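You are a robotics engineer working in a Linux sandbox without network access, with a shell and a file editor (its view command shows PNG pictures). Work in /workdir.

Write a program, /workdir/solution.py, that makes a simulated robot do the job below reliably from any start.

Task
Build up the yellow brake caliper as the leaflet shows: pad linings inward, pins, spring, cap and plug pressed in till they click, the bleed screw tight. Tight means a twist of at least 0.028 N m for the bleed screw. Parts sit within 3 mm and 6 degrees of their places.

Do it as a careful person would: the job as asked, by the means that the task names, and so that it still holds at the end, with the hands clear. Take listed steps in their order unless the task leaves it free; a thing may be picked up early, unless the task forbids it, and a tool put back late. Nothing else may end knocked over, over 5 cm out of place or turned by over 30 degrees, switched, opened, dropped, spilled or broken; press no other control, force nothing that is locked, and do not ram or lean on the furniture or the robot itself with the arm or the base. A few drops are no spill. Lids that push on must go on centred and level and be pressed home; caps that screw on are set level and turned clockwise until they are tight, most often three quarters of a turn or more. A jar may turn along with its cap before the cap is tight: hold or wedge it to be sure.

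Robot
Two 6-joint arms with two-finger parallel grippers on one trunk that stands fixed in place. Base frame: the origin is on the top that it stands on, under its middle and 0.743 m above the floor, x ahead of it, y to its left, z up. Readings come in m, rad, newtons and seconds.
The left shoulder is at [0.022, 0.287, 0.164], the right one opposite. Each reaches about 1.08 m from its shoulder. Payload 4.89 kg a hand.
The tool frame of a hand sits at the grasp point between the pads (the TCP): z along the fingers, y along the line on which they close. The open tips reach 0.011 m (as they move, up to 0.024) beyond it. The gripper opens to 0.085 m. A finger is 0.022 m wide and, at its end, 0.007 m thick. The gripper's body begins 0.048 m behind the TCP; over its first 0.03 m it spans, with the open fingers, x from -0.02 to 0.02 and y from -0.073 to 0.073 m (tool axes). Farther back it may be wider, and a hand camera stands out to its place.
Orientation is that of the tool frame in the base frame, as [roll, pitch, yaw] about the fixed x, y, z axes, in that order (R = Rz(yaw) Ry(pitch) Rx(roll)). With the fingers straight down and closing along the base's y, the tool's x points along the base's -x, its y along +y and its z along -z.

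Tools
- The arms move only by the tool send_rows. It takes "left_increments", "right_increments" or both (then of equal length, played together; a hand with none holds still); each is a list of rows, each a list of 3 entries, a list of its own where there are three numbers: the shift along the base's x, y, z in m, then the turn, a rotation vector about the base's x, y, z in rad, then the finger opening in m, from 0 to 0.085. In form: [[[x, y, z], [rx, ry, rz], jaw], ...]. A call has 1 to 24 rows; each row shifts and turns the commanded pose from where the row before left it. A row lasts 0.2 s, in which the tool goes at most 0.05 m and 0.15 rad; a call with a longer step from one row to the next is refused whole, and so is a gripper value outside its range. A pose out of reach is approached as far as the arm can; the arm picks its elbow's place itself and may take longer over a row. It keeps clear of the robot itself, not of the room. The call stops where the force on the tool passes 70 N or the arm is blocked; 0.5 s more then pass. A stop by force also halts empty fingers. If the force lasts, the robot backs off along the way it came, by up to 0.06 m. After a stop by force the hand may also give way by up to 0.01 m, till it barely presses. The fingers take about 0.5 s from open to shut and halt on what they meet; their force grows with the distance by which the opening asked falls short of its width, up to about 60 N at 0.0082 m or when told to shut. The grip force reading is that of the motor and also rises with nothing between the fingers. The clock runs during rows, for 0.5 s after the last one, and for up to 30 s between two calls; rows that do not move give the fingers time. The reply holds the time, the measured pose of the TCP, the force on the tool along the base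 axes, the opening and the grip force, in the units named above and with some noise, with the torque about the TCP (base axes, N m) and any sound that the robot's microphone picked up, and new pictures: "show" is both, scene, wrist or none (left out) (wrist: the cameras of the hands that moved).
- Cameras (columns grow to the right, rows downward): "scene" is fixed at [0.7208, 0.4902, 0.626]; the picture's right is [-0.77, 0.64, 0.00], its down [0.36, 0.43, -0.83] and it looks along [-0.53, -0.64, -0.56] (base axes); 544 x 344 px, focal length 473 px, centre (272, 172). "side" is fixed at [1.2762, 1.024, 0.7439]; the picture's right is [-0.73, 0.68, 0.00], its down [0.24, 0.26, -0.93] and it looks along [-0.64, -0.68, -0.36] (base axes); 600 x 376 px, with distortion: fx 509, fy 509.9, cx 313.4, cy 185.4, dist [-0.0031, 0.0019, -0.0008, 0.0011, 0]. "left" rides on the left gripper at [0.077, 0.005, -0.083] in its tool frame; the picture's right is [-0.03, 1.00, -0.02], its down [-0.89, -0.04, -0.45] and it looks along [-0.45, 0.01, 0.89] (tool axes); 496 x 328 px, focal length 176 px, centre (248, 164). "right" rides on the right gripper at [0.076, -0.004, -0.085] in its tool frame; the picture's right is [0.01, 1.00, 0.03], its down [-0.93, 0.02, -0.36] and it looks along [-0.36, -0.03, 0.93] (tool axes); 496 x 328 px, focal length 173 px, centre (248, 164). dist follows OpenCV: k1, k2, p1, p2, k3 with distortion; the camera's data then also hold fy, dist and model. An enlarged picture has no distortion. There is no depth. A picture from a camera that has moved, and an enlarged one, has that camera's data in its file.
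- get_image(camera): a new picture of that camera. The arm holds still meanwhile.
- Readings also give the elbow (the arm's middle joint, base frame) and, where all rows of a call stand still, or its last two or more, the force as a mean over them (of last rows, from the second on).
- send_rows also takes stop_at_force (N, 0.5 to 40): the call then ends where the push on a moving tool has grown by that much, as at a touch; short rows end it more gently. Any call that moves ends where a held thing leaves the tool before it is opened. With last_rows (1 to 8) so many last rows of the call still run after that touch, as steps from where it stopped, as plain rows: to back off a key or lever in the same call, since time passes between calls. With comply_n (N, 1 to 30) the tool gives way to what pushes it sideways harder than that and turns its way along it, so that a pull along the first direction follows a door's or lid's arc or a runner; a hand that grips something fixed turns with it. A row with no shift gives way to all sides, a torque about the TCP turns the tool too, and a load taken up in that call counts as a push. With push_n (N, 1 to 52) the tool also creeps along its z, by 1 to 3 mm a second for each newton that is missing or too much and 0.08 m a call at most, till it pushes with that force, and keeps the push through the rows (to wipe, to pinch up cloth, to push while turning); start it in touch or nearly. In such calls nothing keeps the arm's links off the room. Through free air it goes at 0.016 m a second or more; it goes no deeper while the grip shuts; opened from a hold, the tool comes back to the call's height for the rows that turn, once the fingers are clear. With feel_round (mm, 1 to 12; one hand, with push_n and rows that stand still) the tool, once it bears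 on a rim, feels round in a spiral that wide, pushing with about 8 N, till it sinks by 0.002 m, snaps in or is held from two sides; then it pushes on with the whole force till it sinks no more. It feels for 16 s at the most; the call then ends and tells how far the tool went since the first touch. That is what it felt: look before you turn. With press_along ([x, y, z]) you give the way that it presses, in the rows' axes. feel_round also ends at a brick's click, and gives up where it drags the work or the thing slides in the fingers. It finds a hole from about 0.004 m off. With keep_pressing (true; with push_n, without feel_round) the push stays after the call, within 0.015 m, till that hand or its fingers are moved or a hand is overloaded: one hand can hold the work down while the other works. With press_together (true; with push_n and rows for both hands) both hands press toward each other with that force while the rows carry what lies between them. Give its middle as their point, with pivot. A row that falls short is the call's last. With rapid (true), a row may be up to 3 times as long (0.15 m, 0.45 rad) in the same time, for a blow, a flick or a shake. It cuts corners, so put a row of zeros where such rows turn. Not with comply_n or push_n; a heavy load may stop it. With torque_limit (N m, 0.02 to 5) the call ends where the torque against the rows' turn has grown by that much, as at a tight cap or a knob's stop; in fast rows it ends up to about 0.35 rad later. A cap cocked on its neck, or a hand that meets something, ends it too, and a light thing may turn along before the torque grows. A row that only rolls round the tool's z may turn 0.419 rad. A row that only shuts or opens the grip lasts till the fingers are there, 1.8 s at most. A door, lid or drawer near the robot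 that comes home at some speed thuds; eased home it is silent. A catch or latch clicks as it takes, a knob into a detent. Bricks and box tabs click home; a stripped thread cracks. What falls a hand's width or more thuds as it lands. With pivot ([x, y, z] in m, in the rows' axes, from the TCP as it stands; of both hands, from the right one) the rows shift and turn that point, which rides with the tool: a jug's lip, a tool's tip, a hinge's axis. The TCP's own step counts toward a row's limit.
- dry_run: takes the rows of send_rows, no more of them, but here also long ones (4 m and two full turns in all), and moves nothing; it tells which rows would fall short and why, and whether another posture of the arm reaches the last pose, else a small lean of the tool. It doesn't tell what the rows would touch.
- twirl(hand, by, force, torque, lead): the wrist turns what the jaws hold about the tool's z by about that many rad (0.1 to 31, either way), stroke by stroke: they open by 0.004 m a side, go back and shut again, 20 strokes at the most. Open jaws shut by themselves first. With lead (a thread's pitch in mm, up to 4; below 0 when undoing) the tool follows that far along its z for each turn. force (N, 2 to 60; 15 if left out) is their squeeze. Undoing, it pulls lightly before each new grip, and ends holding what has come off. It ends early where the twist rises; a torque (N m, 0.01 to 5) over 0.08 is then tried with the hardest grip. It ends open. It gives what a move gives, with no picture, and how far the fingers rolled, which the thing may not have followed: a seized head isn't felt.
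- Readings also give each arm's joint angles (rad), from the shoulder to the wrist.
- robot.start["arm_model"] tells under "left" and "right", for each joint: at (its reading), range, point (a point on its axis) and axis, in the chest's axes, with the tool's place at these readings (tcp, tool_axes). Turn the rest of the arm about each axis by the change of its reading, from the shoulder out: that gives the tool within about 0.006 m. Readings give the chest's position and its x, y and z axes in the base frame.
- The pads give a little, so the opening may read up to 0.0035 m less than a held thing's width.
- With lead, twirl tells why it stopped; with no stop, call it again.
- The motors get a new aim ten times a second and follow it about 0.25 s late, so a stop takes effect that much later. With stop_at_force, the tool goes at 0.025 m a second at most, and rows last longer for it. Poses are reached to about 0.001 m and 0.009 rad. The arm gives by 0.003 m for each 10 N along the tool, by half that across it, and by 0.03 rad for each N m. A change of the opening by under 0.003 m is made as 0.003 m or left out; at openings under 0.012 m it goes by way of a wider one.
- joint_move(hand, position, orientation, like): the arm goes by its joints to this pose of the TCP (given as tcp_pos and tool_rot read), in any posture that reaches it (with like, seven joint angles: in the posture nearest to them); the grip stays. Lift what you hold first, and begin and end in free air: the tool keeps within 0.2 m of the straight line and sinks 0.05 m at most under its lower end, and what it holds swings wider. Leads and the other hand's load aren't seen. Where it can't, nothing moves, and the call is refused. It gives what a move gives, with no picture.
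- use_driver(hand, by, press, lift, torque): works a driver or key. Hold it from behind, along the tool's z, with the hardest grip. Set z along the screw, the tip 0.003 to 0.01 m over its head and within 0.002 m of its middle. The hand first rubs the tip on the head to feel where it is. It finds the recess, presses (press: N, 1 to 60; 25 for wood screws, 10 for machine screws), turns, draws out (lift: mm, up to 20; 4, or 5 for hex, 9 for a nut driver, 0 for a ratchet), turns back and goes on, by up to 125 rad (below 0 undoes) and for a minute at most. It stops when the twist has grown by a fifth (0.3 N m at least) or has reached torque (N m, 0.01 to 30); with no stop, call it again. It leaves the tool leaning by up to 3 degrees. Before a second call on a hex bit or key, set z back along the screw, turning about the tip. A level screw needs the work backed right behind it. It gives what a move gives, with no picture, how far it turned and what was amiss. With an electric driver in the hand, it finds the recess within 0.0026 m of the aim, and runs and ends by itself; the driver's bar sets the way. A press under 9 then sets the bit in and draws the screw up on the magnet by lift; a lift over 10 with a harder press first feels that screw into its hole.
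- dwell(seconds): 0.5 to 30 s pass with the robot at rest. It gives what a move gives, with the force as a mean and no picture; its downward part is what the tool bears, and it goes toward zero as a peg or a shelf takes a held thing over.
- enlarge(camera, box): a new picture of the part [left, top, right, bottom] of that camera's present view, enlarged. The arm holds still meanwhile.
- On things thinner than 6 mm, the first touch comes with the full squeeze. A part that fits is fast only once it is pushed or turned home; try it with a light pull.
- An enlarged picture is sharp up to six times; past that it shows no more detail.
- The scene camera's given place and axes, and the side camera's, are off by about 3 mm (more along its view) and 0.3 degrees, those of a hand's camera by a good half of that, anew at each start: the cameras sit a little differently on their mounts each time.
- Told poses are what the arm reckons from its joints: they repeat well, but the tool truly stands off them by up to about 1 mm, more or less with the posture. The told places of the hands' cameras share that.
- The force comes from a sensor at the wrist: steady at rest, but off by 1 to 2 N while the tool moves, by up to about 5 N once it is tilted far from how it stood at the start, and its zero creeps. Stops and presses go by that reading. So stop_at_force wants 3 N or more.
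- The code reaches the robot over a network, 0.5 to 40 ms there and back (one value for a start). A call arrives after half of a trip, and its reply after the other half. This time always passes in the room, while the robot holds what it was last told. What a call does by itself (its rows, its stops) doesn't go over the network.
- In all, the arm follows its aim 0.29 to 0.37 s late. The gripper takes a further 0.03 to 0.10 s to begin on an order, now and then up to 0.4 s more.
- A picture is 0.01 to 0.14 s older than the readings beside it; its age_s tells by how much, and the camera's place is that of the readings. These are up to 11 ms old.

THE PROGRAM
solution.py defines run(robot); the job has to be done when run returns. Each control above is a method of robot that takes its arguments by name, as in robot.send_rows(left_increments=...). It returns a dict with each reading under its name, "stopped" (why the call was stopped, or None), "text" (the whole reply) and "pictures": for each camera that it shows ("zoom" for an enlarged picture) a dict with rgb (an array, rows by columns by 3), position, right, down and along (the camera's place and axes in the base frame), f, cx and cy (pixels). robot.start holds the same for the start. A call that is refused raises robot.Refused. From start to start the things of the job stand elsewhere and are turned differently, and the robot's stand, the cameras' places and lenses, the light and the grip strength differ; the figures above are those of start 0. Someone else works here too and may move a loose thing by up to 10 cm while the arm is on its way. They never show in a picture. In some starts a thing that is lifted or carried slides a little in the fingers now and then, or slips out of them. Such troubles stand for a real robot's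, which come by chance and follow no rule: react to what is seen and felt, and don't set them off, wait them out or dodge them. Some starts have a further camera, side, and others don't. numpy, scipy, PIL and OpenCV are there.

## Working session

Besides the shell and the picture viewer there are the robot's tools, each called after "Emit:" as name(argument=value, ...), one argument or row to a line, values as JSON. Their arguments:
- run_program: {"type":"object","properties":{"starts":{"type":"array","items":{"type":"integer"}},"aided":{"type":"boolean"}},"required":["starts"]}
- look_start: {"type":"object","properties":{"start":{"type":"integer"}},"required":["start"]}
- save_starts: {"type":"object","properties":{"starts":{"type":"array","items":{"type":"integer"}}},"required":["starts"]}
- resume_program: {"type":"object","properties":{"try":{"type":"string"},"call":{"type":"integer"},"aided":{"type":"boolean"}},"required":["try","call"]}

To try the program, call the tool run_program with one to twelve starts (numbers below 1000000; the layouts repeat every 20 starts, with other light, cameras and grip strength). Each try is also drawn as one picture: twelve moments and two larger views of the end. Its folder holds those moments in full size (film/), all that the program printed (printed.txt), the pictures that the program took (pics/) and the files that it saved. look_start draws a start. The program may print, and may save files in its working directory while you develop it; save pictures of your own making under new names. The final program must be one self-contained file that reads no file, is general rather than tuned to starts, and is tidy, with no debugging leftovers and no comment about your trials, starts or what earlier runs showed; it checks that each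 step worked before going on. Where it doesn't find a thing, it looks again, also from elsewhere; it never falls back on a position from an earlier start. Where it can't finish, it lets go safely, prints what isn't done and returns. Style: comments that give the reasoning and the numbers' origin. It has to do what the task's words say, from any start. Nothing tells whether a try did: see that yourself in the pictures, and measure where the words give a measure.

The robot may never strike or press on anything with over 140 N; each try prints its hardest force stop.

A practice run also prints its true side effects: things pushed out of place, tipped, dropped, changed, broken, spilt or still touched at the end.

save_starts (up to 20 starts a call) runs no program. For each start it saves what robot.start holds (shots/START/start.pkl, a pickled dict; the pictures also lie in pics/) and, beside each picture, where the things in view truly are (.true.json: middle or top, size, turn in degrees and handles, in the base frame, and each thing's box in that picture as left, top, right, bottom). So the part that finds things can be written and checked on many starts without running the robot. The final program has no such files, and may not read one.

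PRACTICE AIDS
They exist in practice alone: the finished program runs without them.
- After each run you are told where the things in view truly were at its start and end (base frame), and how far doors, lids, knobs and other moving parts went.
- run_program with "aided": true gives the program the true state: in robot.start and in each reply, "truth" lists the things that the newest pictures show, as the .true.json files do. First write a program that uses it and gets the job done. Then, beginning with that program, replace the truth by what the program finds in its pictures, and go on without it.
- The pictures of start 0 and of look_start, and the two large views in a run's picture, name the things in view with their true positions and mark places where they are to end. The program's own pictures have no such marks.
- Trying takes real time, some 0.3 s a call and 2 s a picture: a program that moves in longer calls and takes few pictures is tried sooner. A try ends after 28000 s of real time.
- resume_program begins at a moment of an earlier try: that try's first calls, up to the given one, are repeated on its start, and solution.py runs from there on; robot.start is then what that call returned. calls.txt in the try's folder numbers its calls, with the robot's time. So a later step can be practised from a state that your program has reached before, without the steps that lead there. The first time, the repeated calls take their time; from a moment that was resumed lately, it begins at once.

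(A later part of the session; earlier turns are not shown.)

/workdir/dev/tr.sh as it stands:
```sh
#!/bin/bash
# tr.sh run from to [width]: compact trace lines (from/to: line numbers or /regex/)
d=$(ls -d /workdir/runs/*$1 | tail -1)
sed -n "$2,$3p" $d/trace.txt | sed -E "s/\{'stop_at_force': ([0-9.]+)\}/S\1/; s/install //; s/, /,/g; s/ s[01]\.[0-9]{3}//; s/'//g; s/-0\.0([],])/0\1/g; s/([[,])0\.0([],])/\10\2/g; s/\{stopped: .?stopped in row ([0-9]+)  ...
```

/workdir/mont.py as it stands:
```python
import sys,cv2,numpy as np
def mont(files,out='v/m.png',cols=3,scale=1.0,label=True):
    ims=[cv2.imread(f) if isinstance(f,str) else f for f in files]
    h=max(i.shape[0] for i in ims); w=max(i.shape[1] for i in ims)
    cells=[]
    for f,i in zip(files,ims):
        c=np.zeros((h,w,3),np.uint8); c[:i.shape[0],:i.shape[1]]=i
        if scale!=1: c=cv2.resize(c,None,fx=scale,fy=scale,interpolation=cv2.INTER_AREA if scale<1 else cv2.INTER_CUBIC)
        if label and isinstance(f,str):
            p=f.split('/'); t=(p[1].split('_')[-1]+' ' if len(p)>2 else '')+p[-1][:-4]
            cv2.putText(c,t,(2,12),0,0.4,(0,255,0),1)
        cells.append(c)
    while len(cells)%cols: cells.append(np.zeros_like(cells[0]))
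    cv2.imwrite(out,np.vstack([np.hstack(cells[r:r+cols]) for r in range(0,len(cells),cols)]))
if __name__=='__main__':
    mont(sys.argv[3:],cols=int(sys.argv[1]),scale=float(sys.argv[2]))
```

```bash
cd /workdir; cat src/f_search.py; cat dev/lib.py
```

```text
# ---------------------------------------------------------------------------------------------
# Searching: colour tells roughly where a thing may be, its edges tell whether it is there
# ---------------------------------------------------------------------------------------------

# Ranges of log(blue / red), log(green / red) and log(brightness). They hold for a camera that shows
# the caliper's grey plate in these proportions, with a margin for the shifts of the things' colours.
PLATE = np.array([1.055, 1.0, 0.945])
YELLOW = ((-9, -1.2), (-0.8, 0), (3.4, 9))
WOOD = ((-1.15, -0.45), (-0.5, -0.13), (3.9, 9))
PAPER = ((-0.4, 0), (-0.25, 0.08), (4.4, 9))
STEEL = ((-0.45, 0.06), (-0.3, 0.07), (4.2, 9))
BENCH = ((0.04, 0.7), (0.02, 0.5), (3.3, 5.15))
BRASS = ((-2.3, -0.45), (-0.6, 0), (3.4, 9))
RED = ((-9, -0.7), (-9, -0.7), (3.3, 9))
BLACK = ((-0.6, 0.13), (-0.35, 0.1), (0, 4.3))
DRAB = ((-0.75, 0.12), (-0.38, 0.1), (0, 4.9))
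CELL = 6 * MM
BENCH_GRID = np.stack(np.meshgrid(np.arange(-0.45, 0.9, CELL), np.arange(-0.75, 0.75, CELL), [0.0],
                                  indexing="ij"), -1)[:, :, 0]


def likeness(rgb, colour):
    """How well (0..1) pixel values fit a colour's ranges."""
    red, green, blue = np.moveaxis(np.log(rgb + 4), -1, 0)
    result = 1
    for value, (low, high), soft in zip((blue - red, green - red, np.log(rgb.mean(-1) + 4)), colour,
                                        (0.12, 0.08, 0.3)):
        result = result * (0.5 + np.minimum(value - low, high - value) / soft).clip(0, 1)
    return result


def balance(caliper, shots, others):
    """Sets the gains of each camera that has enough of the caliper's plate in view."""
    plate = caliper.pose.out(MM * box(range(-95, 96, 10), range(-65, 66, 10), [6.1]))
    colours = collections.defaultdict(list)
    for shot in shots:
        shown = plate[shot.shows(plate, [caliper, *others])]
        colours[shot.camera] += list(sample(shot.smooth(0.7)[0], shot.project(shown)))
    for camera, seen in colours.items():
        if len(seen) > 20:
            grey = np.median(seen, 0) + 4
            camera.gains = (PLATE * grey.mean() / grey).clip(0.8, 1.25)


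class ColourMap:
    """What several pictures agree on about the colours at some height over the whole bench."""

    def __init__(self, shots, bench):
        self.shots, self.bench = shots, bench

    def level(self, height):
        """For each picture: what it shows over the grid at this height, and how much that counts."""
        points = BENCH_GRID + (self.bench + height) * Z
        views = []
        for shot in self.shots:
            sparse = points[::3, ::3]
            shown = shot.shows(sparse.reshape(-1, 3)).reshape(sparse.shape[:2])
            # A steep view counts for more: less stands in its way.
            steep = unit(shot.pose.p - sparse)[..., 2].clip(0.2)
            weight = cv2.resize((shown * steep).astype(np.float32), points.shape[1::-1])
            views.append((shot.camera.gains * sample(shot.smooth(0.7)[0], shot.project(points)), weight))
        return views

    def of(self, colour, height):
        """The share of the views that show this colour. For the bare bench one view is enough,
        since a thing beside it may stand in the way of the others."""
        views = self.level(height)
        if colour == BENCH:
            return np.max([likeness(rgb, colour) * (2 * weight).clip(0, 1) for rgb, weight in views], 0)
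        return sum(likeness(rgb, colour) * weight for rgb, weight in views) / (
            0.1 + sum(weight for _, weight in views))

    def places(self, shape, colour, size, known=()):
        """Upright poses of a thing, the likeliest first: it has its colour, the bench shows around
        it, and no known thing stands there."""
        body = shape.skin[shape.skin[:, 2] > 0.3 * shape.corners[:, 2].max()]
        body = size * body[np.linspace(0, len(body) - 1, 60).astype(int)]
        step = max(0.02, round(body[:, 2].max() / 4, 2))
        angles = np.arange(24) * 15 * DEG
        ring = np.column_stack([np.cos(angles), np.sin(angles), 0 * angles])
        ring /= np.abs(ring).max(1, keepdims=True)
        half, share = size * shape.corners.max(0), functools.cache(self.of)

        def mean_over(points, tint, yaw):
            return sum(np.roll(share(tint, step * round(z / step)), (-round(x / CELL), -round(y / CELL)), (0, 1))
                       for x, y, z in points @ turn(yaw * Z).T) / len(points)

        scores = np.array([(0.1 + mean_over(body, colour, yaw)) * (
            mean_over(ring * (1.1 * half + 0.01), BENCH, yaw) - mean_over(ring * 0.75 * half, BENCH, yaw) / 2)
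            for yaw in angles])
        for thing in known:
            local = thing.pose.into(BENCH_GRID)[..., :2]
            scores[:, np.all(np.abs(local) < thing.shape.corners[:, :2].max(0) + 0.01, 2)] = 0
        while True:
            yaw, row, column = np.unravel_index(scores.argmax(), scores.shape)
            place = BENCH_GRID[row, column]
            yield upright(place + self.bench * Z, angles[yaw], size)
            scores[:, np.linalg.norm(BENCH_GRID - place, axis=2) < min(0.05, 0.6 * shape.radius)] = 0


def edge_field(shot, blur):
    """Per pixel, the way that the picture's edges run near it, as a vector of twice their angle."""
    image, grain = shot.smooth(0.7)
    down, right = np.gradient(image, axis=(0, 1))
    xx, yy, xy = (np.sum(a * b, 2) for a, b in ((right, right), (down, down), (right, down)))
    field = np.dstack([xx - yy, 2 * xy]) / (xx + yy + (2 * grain + 2) ** 2)[..., None]
    field = cv2.GaussianBlur(field, (0, 0), blur) * math.sqrt(1 + blur ** 2 / 2)
    field[[0, -1]] = field[:, [0, -1]] = 0
    return field


@functools.lru_cache(maxsize=8)
def colour_field(shot, colour):
    field = likeness(shot.camera.gains * shot.smooth(0.7)[0], colour).astype(np.float32)
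    field[[0, -1]] = field[:, [0, -1]] = 0
    return field


def blobs(shot, colour, breadth):
    """The pixels where a patch of this colour and about this breadth differs from what lies on all
    sides of it, the plainest first. A mere edge bends the picture's values one way only."""
    values = cv2.GaussianBlur(np.log(shot.rgb.astype(np.float32) + 4), (0, 0), breadth / 3)
    (yy, xy), (_, xx) = (np.gradient(slope, axis=(0, 1)) for slope in np.gradient(values, axis=(0, 1)))
    contrast = np.sqrt((xx * yy - xy ** 2).clip(0)).sum(2) * breadth ** 2
    contrast *= cv2.GaussianBlur(colour_field(shot, colour), (0, 0), breadth / 4)
    while contrast.max() > 0.25:
        pixel = cv2.minMaxLoc(contrast)[3]
        yield np.array(pixel, float)
        cv2.circle(contrast, pixel, round(1.3 * breadth), 0, -1)


def face_points(shape, pose, shot, others):
    """Some points of a shape's coloured patch that nothing else hides."""
    skin = shape.patch.skin
    points = pose.out(0.85 * skin[np.linspace(0, len(skin) - 1, 24).astype(int)] + 0.15 * shape.patch.middle)
    return points[shot.shows(points, others)]


def tint(body, shot, colour, others):
    """The share of a body that has this colour in the shot."""
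    points = face_points(body.shape, body.pose_in(shot), shot, others)
    return sample(colour_field(shot, colour), shot.project(points)).sum() / max(len(points), 4)


def plainness(body, shot, ground, others):
    """How surely (0..1) a matched body is the real thing: its edges are found, it is not mostly
    hidden, and the colour of what it is meant to lie on shows around it."""
    shown = len(outline(body, shot, others)[0]) / max(len(outline(body, shot)[0]), 1)
    rim = cv2.convexHull(shot.project(body.pose.out(body.shape.corners)).astype(np.float32))[:, 0]
    margin = 5 * MM * shot.scale(body.pose.p)
    around = np.vstack([np.linspace(a, b, 1 + int(norm(b - a))) + margin * unit(b - a)[::-1] * (-1, 1)
                        for a, b in zip(rim, np.roll(rim, 1, 0))])
    return body.match * min(1, shown / 0.7) * min(1, 0.6 + 0.5 * sample(colour_field(shot, ground), around).mean())


def sweep(shape, poses, shots, reach, step, others=(), colour=None):
    """Slides each pose over a level grid, so far each way. Returns for each one its best score and
    place, the best first."""
    line = step * np.arange(-round(reach / step), round(reach / step) + 1)
    results = []
    for pose in poses:
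        shifts = box(line, line, [0])
        for twin in (other for other in others if other.shape is shape):
            apart = pose.out(shape.middle) + shifts - twin.pose.out(shape.middle)
            shifts = shifts[np.linalg.norm(apart, axis=1) > 0.02]
        weights = np.ones(len(shifts))
        if colour and len(shifts):
            points = face_points(shape, pose, shots[0], others)
            weights = 1 + sample(colour_field(shots[0], colour), shots[0].project(points + shifts[:, None])).sum(1)
            likeliest = np.argsort(-weights)[:400]
            shifts, weights = shifts[likeliest], weights[likeliest]
        scores = np.zeros(len(shifts))
        for shot in shots:
            scale = shot.scale(pose.out(shape.middle))
            points, _, normals = outline(Body(shape, pose), shot, others, scale * shape.radius / 7)
            if len(points):
                field = edge_field(shot, 2 ** (round(2 * math.log2(max(0.5, 0.5 * step * scale))) / 2))
                twice = np.column_stack([normals[:, 0] ** 2 - normals[:, 1] ** 2, 2 * normals.prod(1)])
                scores += np.einsum("spk,pk->s", sample(field, shot.project(points + shifts[:, None])), twice)
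        if len(shifts):
            results.append(((scores * weights).max(), pose.shifted(shifts[(scores * weights).argmax()])))
    return sorted(results, key=lambda result: -result[0])


def spun(pose, angles):
    """The pose turned about the vertical by each of the angles, in degrees."""
    return [Pose(pose.p, turn(angle * DEG * Z) @ pose.R, pose.s) for angle in angles]


def match_among(shape, poses, shots, reach, doubts, others=(), colour=None):
    """The body that fits the shots best, out of those found by sliding the poses so far."""
    step = 1.3 * MM + shape.radius / 55
    bodies = [Body(shape, pose) for _, pose in sweep(shape, poses, shots, reach, step, others, colour)[:4]]
    for body in bodies:
        fit(body, shots, doubts, step * np.array([2, 1.5, 1, 0.7, 0.4]), others)
    return max(bodies, key=lambda body: body.match, default=Body(shape, None))


def right_way_round(body, shots, doubts, others=()):
    """Settles the way that a nearly symmetric thing faces, by fitting it both ways."""
    twin = Body(body.shape, spun(body.pose, [180])[0])
    if fit(twin, shots, doubts, NEAR, others) > fit(body, shots, doubts, NEAR, others):
        body.pose, body.match = twin.pose, twin.match


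from ut import *
import os
src=''.join(open(f'/workdir/src/{f}').read() for f in sorted(os.listdir('/workdir/src')) if f.endswith('.py'))
exec(compile(src,'/tmp/all.py','exec')); open('/tmp/all.py','w').write(src)
A=np.array
def around(s):
    L=pickle.load(open(f'/workdir/data/around{s}.pkl','rb'))
    st=pickle.load(open(f'/workdir/shots/{s}/start.pkl','rb'))
    for c,p in st['pictures'].items(): L.append({**p,'cam':c,'tag':'start','read':st})
    cams={p['cam']:Camera(p['cam'],p) for p in L if p['tag']=='full'}
    S=[]
    for p in L:
        c=p['cam']; r=p['read']
        sh=Shot(cams[c],p,r)
        sh.tag=p['tag']; sh.read=r; S.append(sh)
    T={}
    for p in L:
        for t in p.get('truth') or []: T[(t['name'],tuple(t['centre']))]=t
    for f in glob.glob(f'/workdir/shots/{s}/pics/*.true.json'):
        for t in json.load(open(f))['things']: T[(t['name'],tuple(t['centre']))]=t
    return S,list(T.values())
def crop(sh,pt,half,out=400,bodies=(),txt=''):
    c=sh.project(A(pt,float)); r=half*sh.f/sh.pose.into(pt)[2]; k=out/2/r
    M=A([[k,0,out/2-k*c[0]],[0,k,out/2-k*c[1]]])
    im=cv2.warpAffine(sh.rgb,M,(out,out),flags=cv2.INTER_CUBIC).clip(0,255).astype(np.uint8)
    for b in bodies:
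        for u,v in outline(b,sh,bodies,3/k)[1]*k+M[:,2]:
            if 0<=u<out-1 and 0<=v<out-1: im[int(round(v)),int(round(u))]=(0,255,0)
    cv2.putText(im,txt,(2,out-6),0,0.45,(255,0,255),1)
    return im
def best(S,pt,n=3,b=30):
    pt=A(pt,float); o=sorted([s for s in S if s.inside(s.project(pt),b)],key=lambda s:-s.f/norm(s.pose.p-pt)); R={}
    for s in o: R.setdefault(s.camera.name,s)
    return list(R.values())[:n]
class Log:
    def __init__(s,d):
        if not d.startswith('/'): d=sorted(glob.glob(f'/workdir/runs/*{d}'))[-1]
        s.d=d; s.S,s.F=pickle.load(open(d+'/log.pkl','rb')); s.cams={}
    def pic(s,n):
        p=dict(s.S[n]); p['rgb']=cv2.imread(s.d+'/'+p['rgb']) if isinstance(p['rgb'],str) else cv2.imdecode(p['rgb'],1); return p
    def shot(s,n,pose=None):
        p=s.pic(n); sh=Shot(Camera(p['cam'],p),p,p['read']); sh.n=n
        if pose is None:
            near=[(abs(m-n),m,c) for f in s.F for m,c in zip(f['shots'],f['cams']) if s.S[m]['cam']==p['cam']]
            if near:
                _,m,c=min(near[::-1],key=lambda x:x[0]); q=s.S[m]
                sh.told=sh.told@(Pose(q['position'],np.column_stack([q['right'],q['down'],q['along']])).inverse()@Pose(*c))
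        else: sh.told=Pose(*pose)
        return sh
    def fit(s,k):
        f=s.F[k]; G=globals()
        return Body(G[f['shape']],Pose(*f['pose']),f['hand']),[s.shot(n,c) for n,c in zip(f['shots'],f['cams'])],[Body(G[n],Pose(*p),h) for n,p,h in f['others'] if n]
    def view(s,k,out=400,half=None,ov=True):
        b,shots,o=s.fit(k); R=[]
        for sh in shots:
            pt=b.pose_in(sh).out(b.shape.middle); h=half or b.shape.radius*1.3+0.006
            im=crop(sh,pt,h,out,(),f'#{k} {sh.camera.name}{sh.n} m{s.F[k]["match"]:.2f}')
            c=sh.project(pt); kk=out/2/(h*sh.f/sh.pose.into(pt)[2])
            for u,v in (outline(b,sh,o,5/kk)[1]-c)*kk+out/2:
                if ov and 1<=u<out-1 and 1<=v<out-1: im[int(round(v)),int(round(u))]=(0,255,0)
            R.append(im)
        return R
class FakeRig:
    def __init__(s,read): s.readings=read; s.jaws={h:0.02 for h in HANDS}
    def tool(s,h): return tool_pose(s.readings,h)
def bench_at(L,k):
    """Bench as it stood at fit k"""
    b,shots,o=L.fit(k); B=Bench(FakeRig(L.S[L.F[k]['shots'][0]]['read'])); B.things=o
    cal=[t for t in o+[b] if t.shape is CALIPER][0]; B.height,B.size=cal.pose.p[2],cal.pose.s
    return B,cal,b
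```

```bash
cd /workdir; dev/tr.sh 036_start79 560 600 170; echo ...; dev/tr.sh 036_start79 660 741 170 | grep -v "fit#" | head -70
```

```text
 313.9 carry_in travel l 19  [178.3,-27.9,169.5] F [0,0.3,0.3] gap 10.4 21.1 
 315.3 attempt carry_in l 1 S7.0 [179.0,-26.9,154.0] F [0.5,-0.8,1.0] gap 10.4 21.1 
 315.3  fit#363 close_look CALIPER [141.0,30.2,-2.3] [0,0.0,-96.3] d[0.1,0.1,0] m0.58 n687 [le78]
 315.3  fit#364 close_look CALIPER [141.3,29.2,-1.6] [0,0.0,-96.3] d[0.3,-1.0,0.7] m0.64 n2044 [sc79]
 315.3  fit#365 see_in_hand SCREW [-0.7,0.1,7.5] [-180.0,0,179.9] d[-0.9,0.1,0.4] m0.67 n178 [le78,sc79]
 317.0 attempt carry_in l 1 S7.0 [177.2,-27.5,138.8] F [-0.5,-0.1,0.9] gap 10.4 21.0 
 317.9 carry_in settle l 1  [178.4,-27.8,137.9] F [-0.4,-0.3,1.0] gap 10.4 20.9 
 318.8 carry_in settle l 1  [178.3,-27.8,137.9] F [-0.5,-0.3,0.6] gap 10.4 20.6 
 319.7 carry_in settle l 1  [178.0,-27.2,139.0] F [-0.6,-0.4,0.3] gap 10.4 20.9 
 320.7 carry_in settle l 1  [178.0,-27.3,138.8] F [-0.3,-0.3,0.5] gap 10.4 20.6 
 321.6 carry_in settle l 1  [177.3,-28.0,138.4] F [0.5,0,0.7] gap 10.4 21.0 
 322.5 carry_in settle l 1  [177.3,-28.0,138.5] F [0.3,-0.2,1.1] gap 10.4 20.6 
 323.4 carry_in settle l 1  [178.1,-27.2,138.2] F [-0.2,-0.2,0.9] gap 10.4 20.8 
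 324.6 slide tare l 2  [178.1,-27.2,138.2] F [-0.1,0,0.8] gap 10.4 21.0 
 325.9 carry_in slide l 3 S7.0 [178.4,-27.3,129.6] F [-0.1,-0.3,-1.7] gap 10.4 20.5 {STOP3}
 330.0 tighten roll l 15 {pivot: [0.000,0.000,-0.027],torque_limit: 0.085} [178.3,-27.6,129.3] F [-0.5,-5.0,-3.4] gap 10.4 20.7 T 0.0 j -0.674 
 331.9 tighten grip l 1  [178.3,-27.6,129.3] F [0.5,0.1,0.7] gap 20.3 0.1 T 0.0 j -0.675 
 333.8 tighten roll l 6  [178.7,-26.0,130.7] F [1.0,0.4,0.5] gap 20.3 0.0 T -0.01 j 1.422 
 334.8 tighten settle l 1  [178.4,-28.2,128.9] F [0,-0.4,1.1] gap 20.3 0.1 T -0.02 j 1.435 
 335.9 tighten grip l 1  [178.3,-27.3,128.9] F [-0.6,1.0,1.3] gap 10.4 21.5 T -0.01 j 1.433 
 339.6 tighten roll l 15 {pivot: [0,0.0,0],torque_limit: 0.085} [178.1,-27.5,128.6] F [0.5,-0.5,0.8] gap 10.4 21.2 T -0.01 j -0.661 
 340.7 tighten grip l 1  [178.1,-27.5,128.6] F [0.4,-0.6,0.6] gap 20.3 0.1 T -0.01 j -0.663 
 342.6 tighten roll l 6  [178.0,-27.4,128.4] F [0.2,-0.4,1.3] gap 20.3 0.0 T 0.01 j 1.435 
 343.8 tighten grip l 1  [178.0,-27.3,128.4] F [0.2,0.1,1.1] gap 10.4 21.0 T 0.01 j 1.436 
 348.4 tighten roll l 15 {pivot: [0,0.0,0],torque_limit: 0.085} [178.0,-27.4,128.1] F [0.1,-0.6,-1.9] gap 10.4 20.9 T -0.02 j -0.658 
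 350.9 tighten grip l 1  [178.2,-27.7,128.6] F [0.2,-0.5,-0.6] gap 20.3 0.1 T -0.01 j -0.658 
 352.8 tighten roll l 6  [178.2,-27.8,128.5] F [0.3,-0.5,0.9] gap 20.3 0.0 T -0.02 j 1.433 
 353.9 tighten grip l 1  [178.0,-27.5,128.5] F [-0.4,0.7,0.9] gap 10.4 21.0 T -0.02 j 1.433 
 358.6 tighten roll l 15 {pivot: [0,0.0,0],torque_limit: 0.085} [178.0,-27.3,128.2] F [0.6,-0.9,-2.1] gap 10.4 21.6 T 0.0 j -0.667 
 360.7 tighten grip l 1  [178.3,-27.5,128.8] F [0.4,-0.4,0] gap 20.3 0.0 T -0.02 j -0.667 
 362.6 tighten roll l 6  [178.2,-27.4,128.4] F [-0.1,-0.3,0.6] gap 20.3 0.0 T -0.02 j 1.429 
 363.7 tighten grip l 1  [178.1,-27.2,128.5] F [-0.7,0.3,0.9] gap 10.4 21.0 T -0.02 j 1.431 
 367.9 tighten roll l 15 {pivot: [0,0.0,0],torque_limit: 0.085} [178.2,-27.2,128.2] F [-1.2,3.1,-0.3] gap 10.4 21.0 T -0.01 j -0.667 
 369.1 tighten grip l 1  [178.4,-27.2,129.4] F [0.1,0.9,0.1] gap 20.3 0.1 T -0.01 j -0.668 
 371.0 tighten roll l 6  [178.6,-27.7,129.2] F [-0.1,-0.6,0.4] gap 20.3 0.0 T -0.02 j 1.433 
 372.0 tighten settle l 1  [178.4,-27.2,127.8] F [0,0.0,0.3] gap 20.3 0.0 T -0.02 j 1.433 
 373.1 tighten grip l 1  [178.5,-27.3,127.7] F [0.3,-0.8,0.2] gap 10.4 21.0 T -0.01 j 1.433 
 376.9 tighten roll l 15 {pivot: [0,0.0,0],torque_limit: 0.085} [178.3,-27.4,127.4] F [-0.6,-0.2,0.4] gap 10.4 21.1 T -0.01 j -0.663 
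 378.0 tighten grip l 1  [178.4,-27.4,127.4] F [-0.3,-0.4,0.3] gap 20.3 0.1 T -0.02 j -0.663 
 379.9 tighten roll l 6  [178.8,-27.4,127.2] F [0,-0.9,0.6] gap 20.3 0.0 T -0.02 j 1.433 
 381.0 tighten grip l 1  [178.7,-27.3,127.2] F [-0.2,-0.3,0.9] gap 10.4 21.3 T -0.02 j 1.433 
...
 515.6 tighten roll l 6 {pivot: [0,0.0,0],torque_limit: 0.085} [178.0,-27.4,124.6] F [-0.4,-0.2,0.2] gap 10.4 21.8 T -0.01 j -0.654 
 517.1 tighten grip l 1  [178.0,-27.4,124.6] F [-0.3,-0.1,0.1] gap 20.3 0.1 T -0.02 j -0.654 
 519.1 tighten roll l 6  [178.0,-27.3,124.4] F [-0.4,-0.6,-0.2] gap 20.3 0.1 T 0.0 j 1.443 
 520.1 tighten settle l 1  [178.5,-26.5,125.7] F [-0.5,-0.6,0] gap 20.3 0.0 T -0.02 j 1.428 
 521.2 tighten grip l 1  [178.8,-26.9,125.9] F [0.1,-0.8,0.5] gap 10.4 21.1 T -0.03 j 1.428 
 526.7 tighten roll l 24 {pivot: [0,0.0,0],torque_limit: 0.085} [178.5,-27.7,125.5] F [-1.9,-5.3,0.3] gap 10.4 21.5 T -0.01 j -0.253 
 528.6 tighten roll l 6 {pivot: [0,0.0,0],torque_limit: 0.085} [178.3,-27.7,125.4] F [-1.6,-4.8,0.3] gap 10.4 20.8 T -0.02 j -0.675 
 529.6 let_go ease l 1  [178.2,-27.8,125.4] F [0.2,-0.3,0.3] gap 10.4 21.6 
 530.5 let_go grip l 1  [178.2,-27.8,125.4] F [0.2,0.1,0.4] gap 20.3 0.0 
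 532.0 put_away let_go l 4  [178.2,-27.6,175.4] F [0.1,-0.6,0.1] gap 20.3 0.0 
 532.0 PRINT bleed screw: its thread has not taken
 532.0  way left [ 1.02  0.44  0.18 -0.67] [ 1.06  0.48  0.19 -0.51] room [1. 1.] top 0.19 n 3
 533.7 look_at travel l 3  [178.1,-63.0,187.2] F [0.3,0.2,0.5] gap 20.3 0.0 
 533.7 PLAN bleed screw left begun cost 0.00 short 0.000 [[1.02,0.44,0.13,1.44],[1.02,0.44,0.13,1.43]]
 533.7  way left [ 1.06  0.48  0.19 -0.51] [1.02 0.44 0.18 1.44] room [1. 1.] top 0.19 n 16
 539.1 take travel l 16  [177.7,-26.6,175.4] F [-0.1,-0.5,0] gap 20.3 0.0 
 540.3 take settle l 2  [177.7,-26.9,150.9] F [-0.4,0,0.5] gap 20.3 0.0 
 542.0 attempt take l 1 S7.0 [178.4,-27.7,125.7] F [-0.2,-0.3,0.7] gap 20.3 0.0 
 543.5 take grip l 1  [178.2,-27.2,125.6] F [-0.5,1.6,0.9] gap 10.4 21.1 
 544.6 slide tare l 2  [178.2,-27.2,125.6] F [-1.1,3.5,1.2] gap 10.4 20.8 
 545.5 attempt slide l 1 S7.0 [178.0,-27.2,125.5] F [-0.7,2.1,5.8] gap 10.4 21.1 
 551.1 tighten roll l 24 {pivot: [1.713,-0.000,-0.026],torque_limit: 0.085} [178.1,-27.4,125.1] F [-3.1,5.1,6.4] gap 10.4 21.6 T -0.02 j -0.246 
 553.2 tighten roll l 6 {pivot: [1.713,-0.000,-0.026],torque_limit: 0.085} [178.0,-27.5,125.0] F [-2.3,5.0,6.3] gap 10.4 21.5 T -0.02 j -0.665 
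 554.9 tighten grip l 1  [178.1,-27.4,125.2] F [0.4,0.2,0.6] gap 20.3 0.0 T -0.01 j -0.663 
 556.9 tighten roll l 6  [179.0,-27.8,123.1] F [-0.7,-0.2,0.9] gap 20.3 0.0 T 0.01 j 1.433 
 557.8 tighten settle l 1  [177.9,-27.5,125.0] F [-0.1,0.5,-0.1] gap 20.3 0.0 T -0.02 j 1.429 
 558.9 tighten grip l 1  [178.0,-27.5,125.1] F [0.4,0.2,0.2] gap 10.4 21.2 T -0.02 j 1.429 
 563.6 tighten roll l 24 {pivot: [0,0.0,0],torque_limit: 0.085} [178.2,-27.2,125.0] F [-0.3,-0.4,0] gap 10.4 21.2 T -0.03 j 0.44 {STOP15}
 564.6 tighten roll l 10 {torque_limit: 0.085} [178.2,-27.2,125.0] F [-0.1,0.2,0.2] gap 10.4 21.8 T 0.01 j 0.426 {STOP3}
 565.8 tighten roll l 2  [178.2,-27.2,125.0] F [-0.1,0.1,-0.2] gap 10.4 21.5 T 0.11 j 0.422 
 566.8 tighten twist l 0 {seconds: 0.5} [178.2,-27.2,125.0] F [-0.1,0.1,0.1] gap 10.4 20.8 T 0.09 j 0.421 
 567.8 tighten twist l 0 {seconds: 0.5} [178.2,-27.2,125.0] F [-0.1,0.1,0.1] gap 10.4 21.5 T 0.08 j 0.421 
 568.9 tighten twist l 0 {seconds: 0.5} [178.2,-27.2,125.0] F [-0.1,0.1,0.1] gap 10.4 21.4 T 0.08 j 0.421 
 569.9 tighten twist l 0 {seconds: 0.5} [178.2,-27.2,125.0] F [-0.1,0.1,0.1] gap 10.4 21.7 T 0.08 j 0.421 
 570.9 tighten twist l 0 {seconds: 0.5} [178.2,-27.2,125.0] F [-0.1,0,0.1] gap 10.4 21.0 T 0.07 j 0.421 
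 572.0 tighten roll l 2  [178.2,-27.2,125.0] F [-0.1,0.2,0.1] gap 10.4 21.3 T 0.08 j 0.421 
 573.1 tighten twist l 0 {seconds: 0.5} [178.2,-27.2,125.0] F [-0.2,0,0.1] gap 10.4 21.5 T 0.08 j 0.421 
 574.1 tighten twist l 0 {seconds: 0.5} [178.2,-27.2,125.0] F [-0.2,0,0.1] gap 10.4 22.1 T 0.08 j 0.421 
 575.1 tighten twist l 0 {seconds: 0.5} [178.2,-27.2,125.0] F [-0.2,0.1,0.1] gap 10.4 20.9 T 0.08 j 0.421 
 576.2 tighten twist l 0 {seconds: 0.5} [178.2,-27.2,125.0] F [-0.2,0,0.1] gap 10.4 21.5 T 0.08 j 0.421 
 577.2 tighten twist l 0 {seconds: 0.5} [178.2,-27.2,125.0] F [-0.2,0.1,0.1] gap 10.4 21.7 T 0.08 j 0.421 
 578.3 tighten roll l 2  [178.2,-27.2,125.0] F [-0.2,-0.1,0.2] gap 10.9 21.5 T 0.1 j 0.415 
 579.4 tighten twist l 0 {seconds: 0.5} [178.2,-27.2,125.0] F [-0.2,0.1,0] gap 10.9 21.6 T 0.1 j 0.415 
 580.4 tighten twist l 0 {seconds: 0.5} [178.2,-27.2,125.0] F [-0.1,0.1,0.1] gap 10.9 20.8 T 0.09 j 0.415 
 581.4 tighten twist l 0 {seconds: 0.5} [178.2,-27.2,125.0] F [-0.1,0.1,0.1] gap 10.9 22.0 T 0.09 j 0.415 
 582.5 tighten twist l 0 {seconds: 0.5} [178.2,-27.2,125.0] F [-0.2,0.1,0.1] gap 10.9 20.9 T 0.09 j 0.415 
 583.5 tighten twist l 0 {seconds: 0.5} [178.2,-27.2,125.0] F [-0.1,0.1,0] gap 10.9 21.2 T 0.09 j 0.415 
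 584.6 let_go grip l 1  [178.1,-27.2,124.9] F [-0.1,-0.2,0.3] gap 20.3 0.0 
 586.1 attempt let_go l 4  [177.8,-27.1,175.4] F [0.6,-0.7,0.2] gap 20.3 0.0 
 586.1 MEASURE bleed screw fast [-0.  -0.2  0.3] 0.2
```

```bash
cd /workdir; dev/tr.sh 036_start90 326 356 170; echo; grep -n "way\|PRINT\|MEASURE" runs/036_start93/trace.txt | sed -n '20,75p' | cut -c1-130
```

```text
 177.2  fit#217 match_among SPRING [14.3,-311.9,19.7] [-180.0,0,-66.8] d[1.7,-0.2,0] m0.50 n273 [le55]
 177.2  fit#218 match_among SPRING [5.3,-290.6,19.6] [180.0,0,112.8] d[-0.7,-1.1,0] m0.51 n326 [le55]
 177.2 PLAN spring left  cost 0.30 short 0.000 [[1.46,0.7,0.03,0.29],[1.12,0.46,0.12,-0.45]]
 177.2  way left [ 1.53  0.75  0.18 -1.61] [1.46 0.7  0.08 0.29] room [1. 1.] top 0.18 n 19
 183.9 take travel l 19  [4.5,-290.9,82.6] F [-0.2,-0.1,0] gap 31.6 0.0 
 183.9  fit#219 match_among SPRING [5.5,-291.3,-6.0] [0,0,112.9] d[0.1,0.2,-0.2] m0.82 n718 [le56]
 183.9  fit#220 match_among SPRING [5.5,-291.3,-6.0] [0,0,112.9] d[0.1,0.2,-0.2] m0.82 n718 [le56]
 185.1 take settle l 2  [5.9,-291.3,56.5] F [0,0.1,0.1] gap 31.6 0.2 
 186.7 attempt take l 1 S7.0 [5.8,-291.5,32.1] F [-0.1,0.1,-0.2] gap 31.6 0.0 
 187.8 take grip l 1  [5.8,-291.5,32.0] F [0,0.0,0.1] gap 11.5 0.1 
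 188.8 take grip l 1  [5.8,-291.5,32.0] F [0,0,0.1] gap 31.6 0.0 
 189.9 attempt take l 2  [5.7,-291.2,81.6] F [-0.2,-0.3,-0.3] gap 31.6 0.0 
 189.9 PRINT spring: the fingers missed it
 189.9  way left [1.46 0.7  0.08 0.29] [1.43 0.72 0.18 0.64] room [0.94 1.  ] top 0.18 n 5
 191.8 look_at travel l 5  [29.7,-316.4,183.2] F [0.1,-0.4,-0.6] gap 31.6 0.0 
 191.8  fit#221 follow RACK [123.4,-255.5,-6.4] [0,0,-136.3] d[0.3,-0.4,0] m0.78 n506 [le57]
 191.8  fit#222 match_among SPRING [-25.5,-215.4,-5.9] [0,0.1,113.8] d[0.7,-0.6,0.1] m0.94 n465 [le58]
 191.8  fit#223 match_among SPRING [-25.5,-215.4,-5.9] [0,-0.1,-66.2] d[0.7,-0.6,0.1] m0.95 n464 [le58]
 191.8  fit#224 match_among SPRING [-25.5,-215.4,-5.9] [0,0.1,113.8] d[0.7,-0.6,0.1] m0.95 n464 [le58]
 191.8  fit#225 match_among SPRING [-25.5,-215.4,-5.9] [0,-0.1,-66.2] d[0.7,-0.6,0.1] m0.95 n464 [le58]
 191.8  fit#226 match_among SPRING [-41.3,-224.7,4.3] [90.0,0,122.5] d[0.8,-1.2,0] m0.28 n423 [le58]
 191.8  fit#227 match_among SPRING [-44.2,-222.6,4.3] [90.0,0,113.5] d[0.8,-0.4,0] m0.41 n408 [le58]
 191.8  fit#228 match_among SPRING [-18.0,-193.1,4.3] [90.0,0,-73.0] d[2.0,-0.4,0] m0.21 n456 [le58]
 191.8  fit#229 match_among SPRING [-19.3,-192.0,4.3] [90.0,0,-67.5] d[1.3,-0.7,0] m0.29 n476 [le58]
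 191.8  fit#230 match_among SPRING [-25.8,-215.4,19.7] [180.0,0,113.7] d[0.3,-0.7,0.1] m0.50 n433 [le58]
 191.8  fit#231 match_among SPRING [-25.8,-215.4,19.8] [-180.0,0,-66.3] d[0.4,-0.7,0.1] m0.52 n435 [le58]
 191.8  fit#232 match_among SPRING [-25.8,-215.4,19.7] [180.0,0,113.7] d[0.3,-0.6,0.1] m0.50 n433 [le58]
 191.8  fit#233 match_among SPRING [-25.8,-215.4,19.8] [-180.0,0,-66.3] d[0.4,-0.7,0.1] m0.52 n435 [le58]
 191.8 PLAN spring left  cost 0.12 short 0.000 [[1.5,0.63,0.03,-1.23],[1.13,0.46,0.12,-2.02]]
 191.8  way left [1.43 0.72 0.18 0.64] [ 1.52  0.63  0.08 -1.21] room [1. 1.] top 0.18 n 17
 198.1 take travel l 17  [-38.0,-220.5,81.1] F [0.1,0.1,-0.1] gap 27.6 0.1 

105:  82.3  way right [ 1.11  0.65  0.12 -0.24] [ 1.17  0.46  0.21 -0.32] room [1. 1.] top 0.22 n 12
146: 102.8 MEASURE front pad  [-0.9  0.4  0.3] 0.0
147: 102.8  way right [ 1.17  0.46  0.15 -0.32] [ 1.27  0.27  0.6  -1.5 ] room [1. 1.] top 0.60 n 16
148: 109.0 make_way travel r 16  [13.2, -122.5, 599.3] F [0.1, 0.1, -0.3] gap 14.8 0.1 
149: 109.0  way left [ 0.85  0.27  0.6  -1.5 ] [ 1.37  0.62  0.18 -1.77] room [1. 1.] top 0.57 n 18
179: 117.2  way left [ 1.37  0.62  0.18 -1.78] [ 1.03  0.45  0.18 -1.33] room [1. 1.] top 0.18 n 8
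181: 119.5  way left [ 1.03  0.45  0.18 -1.33] [ 1.17  0.3   0.18 -1.18] room [1. 1.] top 0.18 n 7
183: 121.6  way left [ 1.17  0.3   0.18 -1.18] [0.93 0.25 0.18 1.71] room [1. 1.] top 0.18 n 24
186: 127.2  way left [0.93 0.25 0.18 1.71] [ 1.23  0.56  0.09 -2.54] room [1. 1.] top 0.18 n 37
195: 144.1  way left [ 1.25  0.54  0.08 -2.53] [ 1.27  0.31  0.14 -1.96] room [0.82 1.  ] top 0.24 n 17
256: 165.8 MEASURE first pin  [ -0.6 -14.7   0.2] 0.6
258: 165.8  way left [ 1.03  0.32  0.15 -2.19] [ 1.12  0.31  0.15 -2.11] room [1. 1.] top 0.15 n 4
314: 183.7 MEASURE first pin fast [-0.1 -1.2  0.5] 0.4
316: 183.7  way left [ 1.08  0.31  0.16 -2.15] [ 1.27  0.61  0.09 -2.5 ] room [1. 1.] top 0.15 n 10
324: 196.2  way left [ 1.29  0.6   0.08 -2.5 ] [ 1.23  0.36  0.14 -1.99] room [0.92 0.01] top 0.32 n 29
381: 215.8 MEASURE second pin  [  0.9 -48.7  -5.1] 5.8
383: 215.8  way left [ 1.12  0.36  0.15 -2.1 ] [ 1.2   0.36  0.15 -2.  ] room [1. 1.] top 0.15 n 2
446: 240.8 MEASURE second pin  [ -0.3 -13.5  -0.7] 1.3
448: 240.8  way left [ 1.1   0.37  0.15 -2.14] [ 1.18  0.36  0.15 -2.04] room [1. 1.] top 0.15 n 4
502: 257.5 MEASURE second pin fast [-0.4 -0.5 -0.4] 1.6
503: 257.5  way left [ 1.15  0.36  0.16 -2.08] [ 1.85  0.27  0.6  -1.5 ] room [1. 1.] top 0.60 n 23
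504: 265.9 make_way travel l 23  [-142.7, 197.6, 599.9] F [-0.2, 0.1, 0.6] gap 19.3 0.0 
505: 265.9  way right [ 1.27  0.27  0.6  -1.49] [ 1.6   0.66  0.18 -0.76] room [1. 1.] top 0.60 n 24
603: 271.4  way right [ 1.6   0.66  0.18 -0.76] [-1.8   0.27  0.6  -1.5 ] room [1. 1.] top 0.60 n 33
604: 288.6 make_way travel r 24  [504.2, -130.9, 339.2] F [0.2, 0.0, 0.9] gap 14.8 0.1 
605: 294.0 make_way travel r 24  [382.4, -640.9, 495.0] F [0.4, -0.6, 0.8] gap 14.8 0.0 
606: 296.7 make_way travel r 10  [128.7, -713.3, 599.7] F [0.2, -0.5, 0.8] gap 14.8 0.0 
607: 296.7  way left [ 1.85  0.27  0.6  -1.5 ] [1.61 0.79 0.18 2.4 ] None
608: 296.7  way right [-1.8   0.27  0.6  -1.5 ] [2.07 0.15 0.18 0.5 ] room [1. 1.] top 0.58 n 20
707: 306.4  way right [2.07 0.15 0.18 0.5 ] [1.05 0.72 0.18 0.26] None
708: 306.4  way right [2.07 0.15 0.18 0.5 ] [1.02 0.7  0.18 1.02] None
709: 306.4  way right [2.07 0.15 0.18 0.5 ] [ 1.09  0.72  0.18 -0.48] None
710: 306.4  way right [2.07 0.15 0.18 0.5 ] [1.01 0.67 0.18 1.8 ] None
711: 306.4  way right [2.07 0.15 0.18 0.5 ] [1.32 0.69 0.18 0.54] None
712: 306.4  way right [2.07 0.15 0.18 0.5 ] [ 1.36  0.7   0.18 -0.21] None
713: 306.4  way right [2.07 0.15 0.18 0.5 ] [1.3  0.67 0.18 1.3 ] None
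714: 306.4  way right [2.07 0.15 0.18 0.5 ] [ 1.39  0.69  0.18 -0.96] None
715: 306.4  way right [2.07 0.15 0.18 0.5 ] [ 0.57  0.33  0.18 -0.22] room [1. 1.] top 0.18 n 15
778: 327.6  way right [ 0.57  0.33  0.18 -0.22] [ 1.19  0.29  0.18 -0.38] room [1. 1.] top 0.18 n 8
877: 338.8  way right [ 1.19  0.29  0.18 -0.38] [ 0.94  0.52  0.18 -0.63] room [1. 1.] top 0.18 n 10
976: 354.3  way right [ 0.94  0.52  0.18 -0.63] [ 1.31  0.5   0.18 -0.26] room [1. 1.] top 0.18 n 8
1074: 370.6  way right [ 1.31  0.5   0.18 -0.27] [1.12 0.87 0.18 1.91] room [1. 1.] top 0.18 n 18
1220: 387.8  way right [1.12 0.87 0.18 1.91] [ 1.12  0.27  0.6  -1.5 ] room [1. 1.] top 0.60 n 26
1221: 412.5 make_way travel r 24  [66.3, -96.9, 584.5] F [1.2, 0.0, 0.5] gap 14.8 0.0 
1222: 413.5 make_way travel r 2  [56.8, -117.5, 600.7] F [1.0, 0.2, 0.2] gap 14.8 0.1 
1223: 413.5  way left [ 1.85  0.27  0.6  -1.5 ] [ 1.23  0.8   0.18 -1.12] room [1. 1.] top 0.60 n 37
1263: 422.6  way right [ 1.12  0.27  0.6  -1.49] [-1.98  0.27  0.6  -1.5 ] None
1264: 422.6  way left [ 1.23  0.8   0.18 -1.13] [ 0.3   0.27  0.6  -1.5 ] room [1. 1.] top 0.60 n 23
1265: 432.6 make_way fold l 24  [304.4, 176.4, 562.8] F [-0.3, 0.7, 1.1] gap 19.3 0.0 
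1266: 433.8 make_way fold l 3  [278.8, 211.9, 600.1] F [-0.1, 0.0, 1.3] gap 19.3 0.1 
1267: 433.8  way right [ 1.12  0.27  0.6  -1.49] [-1.98  0.27  0.6  -1.5 ] room [1. 1.] top 0.60 n 24
1268: 439.3 make_way travel r 24  [361.2, -429.8, 601.0] F [0.9, 0.7, 0.1] gap 14.8 0.1 
1269: 444.6 make_way travel r 23  [75.8, -719.8, 600.9] F [1.1, 0.0, 0.4] gap 14.8 0.1 
1271: 444.6  way left [ 0.3   0.27  0.6  -1.49] [ 1.47  0.72  0.18 -2.46] None
1272: 444.6  way right [-1.98  0.27  0.6  -1.51] [ 1.91  0.27  0.6  -1.5 ] room [1. 1.] top 0.60 n 35
1273: 450.6 make_way travel r 24  [133.3, -165.1, 600.9] F [0.3, 0.1, 0.5] gap 14.8 0.1 
```

```bash
cd /workdir; grep -n "way\|PRINT\|MEASURE\|PLAN" runs/036_start93/trace.txt | sed -n '76,100p' | cut -c1-130; grep -n "look_at travel" runs/036_start93/trace.txt | cut -c1-80; sed -n '505,512p' runs/036_start93/trace.txt | cut -c1-170; cat dev/ut.py | head -40
```

```text
1266: 433.8 make_way fold l 3  [278.8, 211.9, 600.1] F [-0.1, 0.0, 1.3] gap 19.3 0.1 
1267: 433.8  way right [ 1.12  0.27  0.6  -1.49] [-1.98  0.27  0.6  -1.5 ] room [1. 1.] top 0.60 n 24
1268: 439.3 make_way travel r 24  [361.2, -429.8, 601.0] F [0.9, 0.7, 0.1] gap 14.8 0.1 
1269: 444.6 make_way travel r 23  [75.8, -719.8, 600.9] F [1.1, 0.0, 0.4] gap 14.8 0.1 
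1271: 444.6  way left [ 0.3   0.27  0.6  -1.49] [ 1.47  0.72  0.18 -2.46] None
1272: 444.6  way right [-1.98  0.27  0.6  -1.51] [ 1.91  0.27  0.6  -1.5 ] room [1. 1.] top 0.60 n 35
1273: 450.6 make_way travel r 24  [133.3, -165.1, 600.9] F [0.3, 0.1, 0.5] gap 14.8 0.1 
1274: 453.4 make_way travel r 11  [-157.3, -212.1, 600.6] F [0.8, -0.1, 0.8] gap 14.8 0.1 
1281: 453.4  way left [ 0.3   0.27  0.6  -1.49] [ 1.47  0.77  0.25 -0.88] None
1282: 453.4  way left [ 0.3   0.27  0.6  -1.49] [ 1.48  0.75  0.25 -1.66] room [1. 1.] top 0.58 n 23
1382: 461.1 PRINT spring: it was not found
1383: 461.1  way left [ 1.49  0.75  0.25 -1.66] [ 1.78  0.27  0.6  -1.5 ] room [0.75 1.  ] top 0.60 n 33
1384: 478.4 make_way travel l 24  [97.6, 138.5, 564.4] F [-0.3, 0.0, 1.2] gap 19.3 0.2 
1385: 480.8 make_way travel l 9  [-127.5, 184.0, 599.1] F [0.3, 0.0, 1.1] gap 19.3 0.1 
1386: 480.8  way right [ 1.92  0.27  0.6  -1.5 ] [ 1.6   0.66  0.18 -0.76] room [1. 1.] top 0.60 n 32
1485: 488.9  way right [ 1.6   0.66  0.18 -0.76] [ 0.98  0.7   0.18 -0.59] room [1. 1.] top 0.18 n 14
1500: 503.8 PLAN spring left  cost 0.00 short 0.000 [[0.29, 0.33, 0.03, 0.05], [0.99, 0.35, 0.12, 0.91]]
1501: 503.8  way right [ 0.98  0.7   0.18 -0.59] [ 0.98  0.27  0.6  -1.5 ] room [1. 1.] top 0.60 n 19
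1502: 510.2 make_way travel r 19  [98.9, -122.0, 600.7] F [0.4, 1.0, 0.5] gap 14.8 0.0 
1503: 510.2  way left [ 1.78  0.27  0.6  -1.5 ] [0.29 0.33 0.08 0.05] room [1. 1.] top 0.60 n 29
1512: 523.0  way left [0.29 0.33 0.06 0.05] [0.99 0.35 0.17 0.9 ] room [1. 1.] top 0.17 n 12
1545: 545.5 MEASURE spring fast [ 0.  -0.   0.2] 0.2
1546: 545.5 PLAN bleed screw left  cost 0.00 short 0.000 [[1.3, 0.67, 0.04, -0.54], [0.99, 0.42, 0.12, 1.43]]
1547: 545.5  way right [ 0.98  0.27  0.6  -1.5 ] [ 1.18  0.27  0.6  -1.5 ] room [1. 1.] top 0.60 n 3
1548: 548.4 make_way travel r 3  [37.7, -119.3, 599.7] F [1.1, 0.2, 0.4] gap 14.8 0.0 
150: 113.4 look_at travel l 18  [54.9, -217.3, 183.1] F [0.4, 0.2, 0.6] gap 85.1
506: 271.4 look_at travel r 24  [-91.1, 234.4, 182.3] F [0.1, -0.6, 0.5] gap 14.
609: 302.7 look_at travel r 24  [136.7, -193.9, 335.4] F [0.4, -0.3, 0.4] gap 14
610: 306.4 look_at travel r 15  [-131.3, -349.4, 181.5] F [0.0, 0.2, 0.4] gap 14
716: 327.6 look_at travel r 19  [265.9, -129.5, 183.1] F [0.2, -0.1, 0.7] gap 14
779: 338.8 look_at travel r 8  [42.5, -103.5, 183.2] F [0.4, -0.2, 0.3] gap 14.8
878: 354.3 look_at travel r 10  [259.1, 79.7, 183.5] F [0.4, -0.7, 0.5] gap 14.8
977: 370.6 look_at travel r 8  [58.7, 95.0, 183.1] F [0.9, -0.2, 0.8] gap 14.8 0
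1075: 387.8 look_at travel r 18  [316.9, 417.4, 183.2] F [0.1, 0.1, 0.5] gap 14.
1224: 419.2 look_at travel l 24  [308.4, -205.7, 303.9] F [-0.5, 0.3, 1.0] gap 1
1225: 422.6 look_at travel l 14  [199.5, -378.8, 182.4] F [-0.8, 0.1, 1.0] gap 1
1283: 459.4 look_at travel l 24  [63.7, -297.5, 284.0] F [-0.5, 0.8, 0.9] gap 19
1284: 461.1 look_at travel l 5  [-9.8, -336.3, 253.0] F [0.2, 0.4, 1.4] gap 19.3
1387: 486.4 look_at travel r 24  [116.4, 185.0, 226.7] F [0.4, 0.4, 0.2] gap 14.
1388: 488.9 look_at travel r 9  [-90.8, 235.4, 182.7] F [1.0, -0.1, 0.0] gap 14.
1486: 503.8 look_at travel r 14  [336.6, 232.7, 182.6] F [0.3, 0.4, 0.4] gap 14.
 265.9  way right [ 1.27  0.27  0.6  -1.49] [ 1.6   0.66  0.18 -0.76] room [1. 1.] top 0.60 n 24
 271.4 look_at travel r 24  [-91.1, 234.4, 182.3] F [0.1, -0.6, 0.5] gap 14.8 0.1 
 271.4  fit#330 match_among SPRING [-52.1, 277.3, -6.5] [0.0, 0.0, 85.2] s0.998 d[-0.3, 3.4, 0.0] m0.26 n459 ['ri70']
 271.4  fit#331 match_among SPRING [-52.3, 274.5, -6.5] [-0.0, -0.0, -94.8] s0.998 d[-0.5, 2.9, 0.0] m0.25 n460 ['ri70']
 271.4  fit#332 match_among SPRING [-53.2, 356.2, -6.5] [-0.0, 0.0, -90.1] s0.998 d[0.9, 2.2, 0.0] m0.26 n418 ['ri70']
 271.4  fit#333 match_among SPRING [-53.2, 356.2, -6.5] [0.0, -0.0, 89.9] s0.998 d[0.9, 2.3, 0.0] m0.25 n420 ['ri70']
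 271.4  fit#334 match_among SPRING [-63.2, 298.9, 4.0] [90.0, 0.0, 68.7] s0.998 d[1.3, 0.2, -0.0] m0.19 n467 ['ri70']
 271.4  fit#335 match_among SPRING [-67.8, 269.1, 4.0] [90.0, 0.0, 84.1] s0.998 d[0.0, -3.3, -0.0] m0.13 n482 ['ri70']
import numpy as np, cv2, pickle, json, glob, sys
sys.path.insert(0,'/workdir')
from mont import mont
np.set_printoptions(precision=4, suppress=True, linewidth=200)
def load(f):
    p=json.load(open(f[:-4]+'.json')); p={k:(np.array(v) if isinstance(v,list) else v) for k,v in p.items()}
    p['rgb']=cv2.imread(f)[...,::-1].copy(); return p
def ray(p,u,v):
    d=p['along']+p['right']*(u-p['cx'])/p['f']+p['down']*(v-p['cy'])/p['f']; return d/np.linalg.norm(d)
def hit(p,u,v,z):
    d=ray(p,u,v); return p['position']+d*(z-p['position'][2])/d[2]
def lastrun(n=1): return sorted(glob.glob('/workdir/runs/*'),key=lambda d:int(d.split('/')[-1].split('_')[0]))[-n]
def show(pics,cols=3,scale=1.0,out='/workdir/v/m.png'):
    ims=[]
    for i,p in enumerate(pics):
        im=(p['rgb'] if isinstance(p,dict) else p)[...,::-1].copy()
        if isinstance(p,dict): cv2.putText(im,f"{p.get('i',i)} {p.get('tag','')}",(2,12),0,0.45,(0,255,0),1)
        ims.append(im)
    mont(ims,out=out,cols=cols,scale=scale)
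def log(d=None):
    L=pickle.load(open((d or lastrun())+'/log.pkl','rb'))
    for i,p in enumerate(L): p['i']=i
    return L
```

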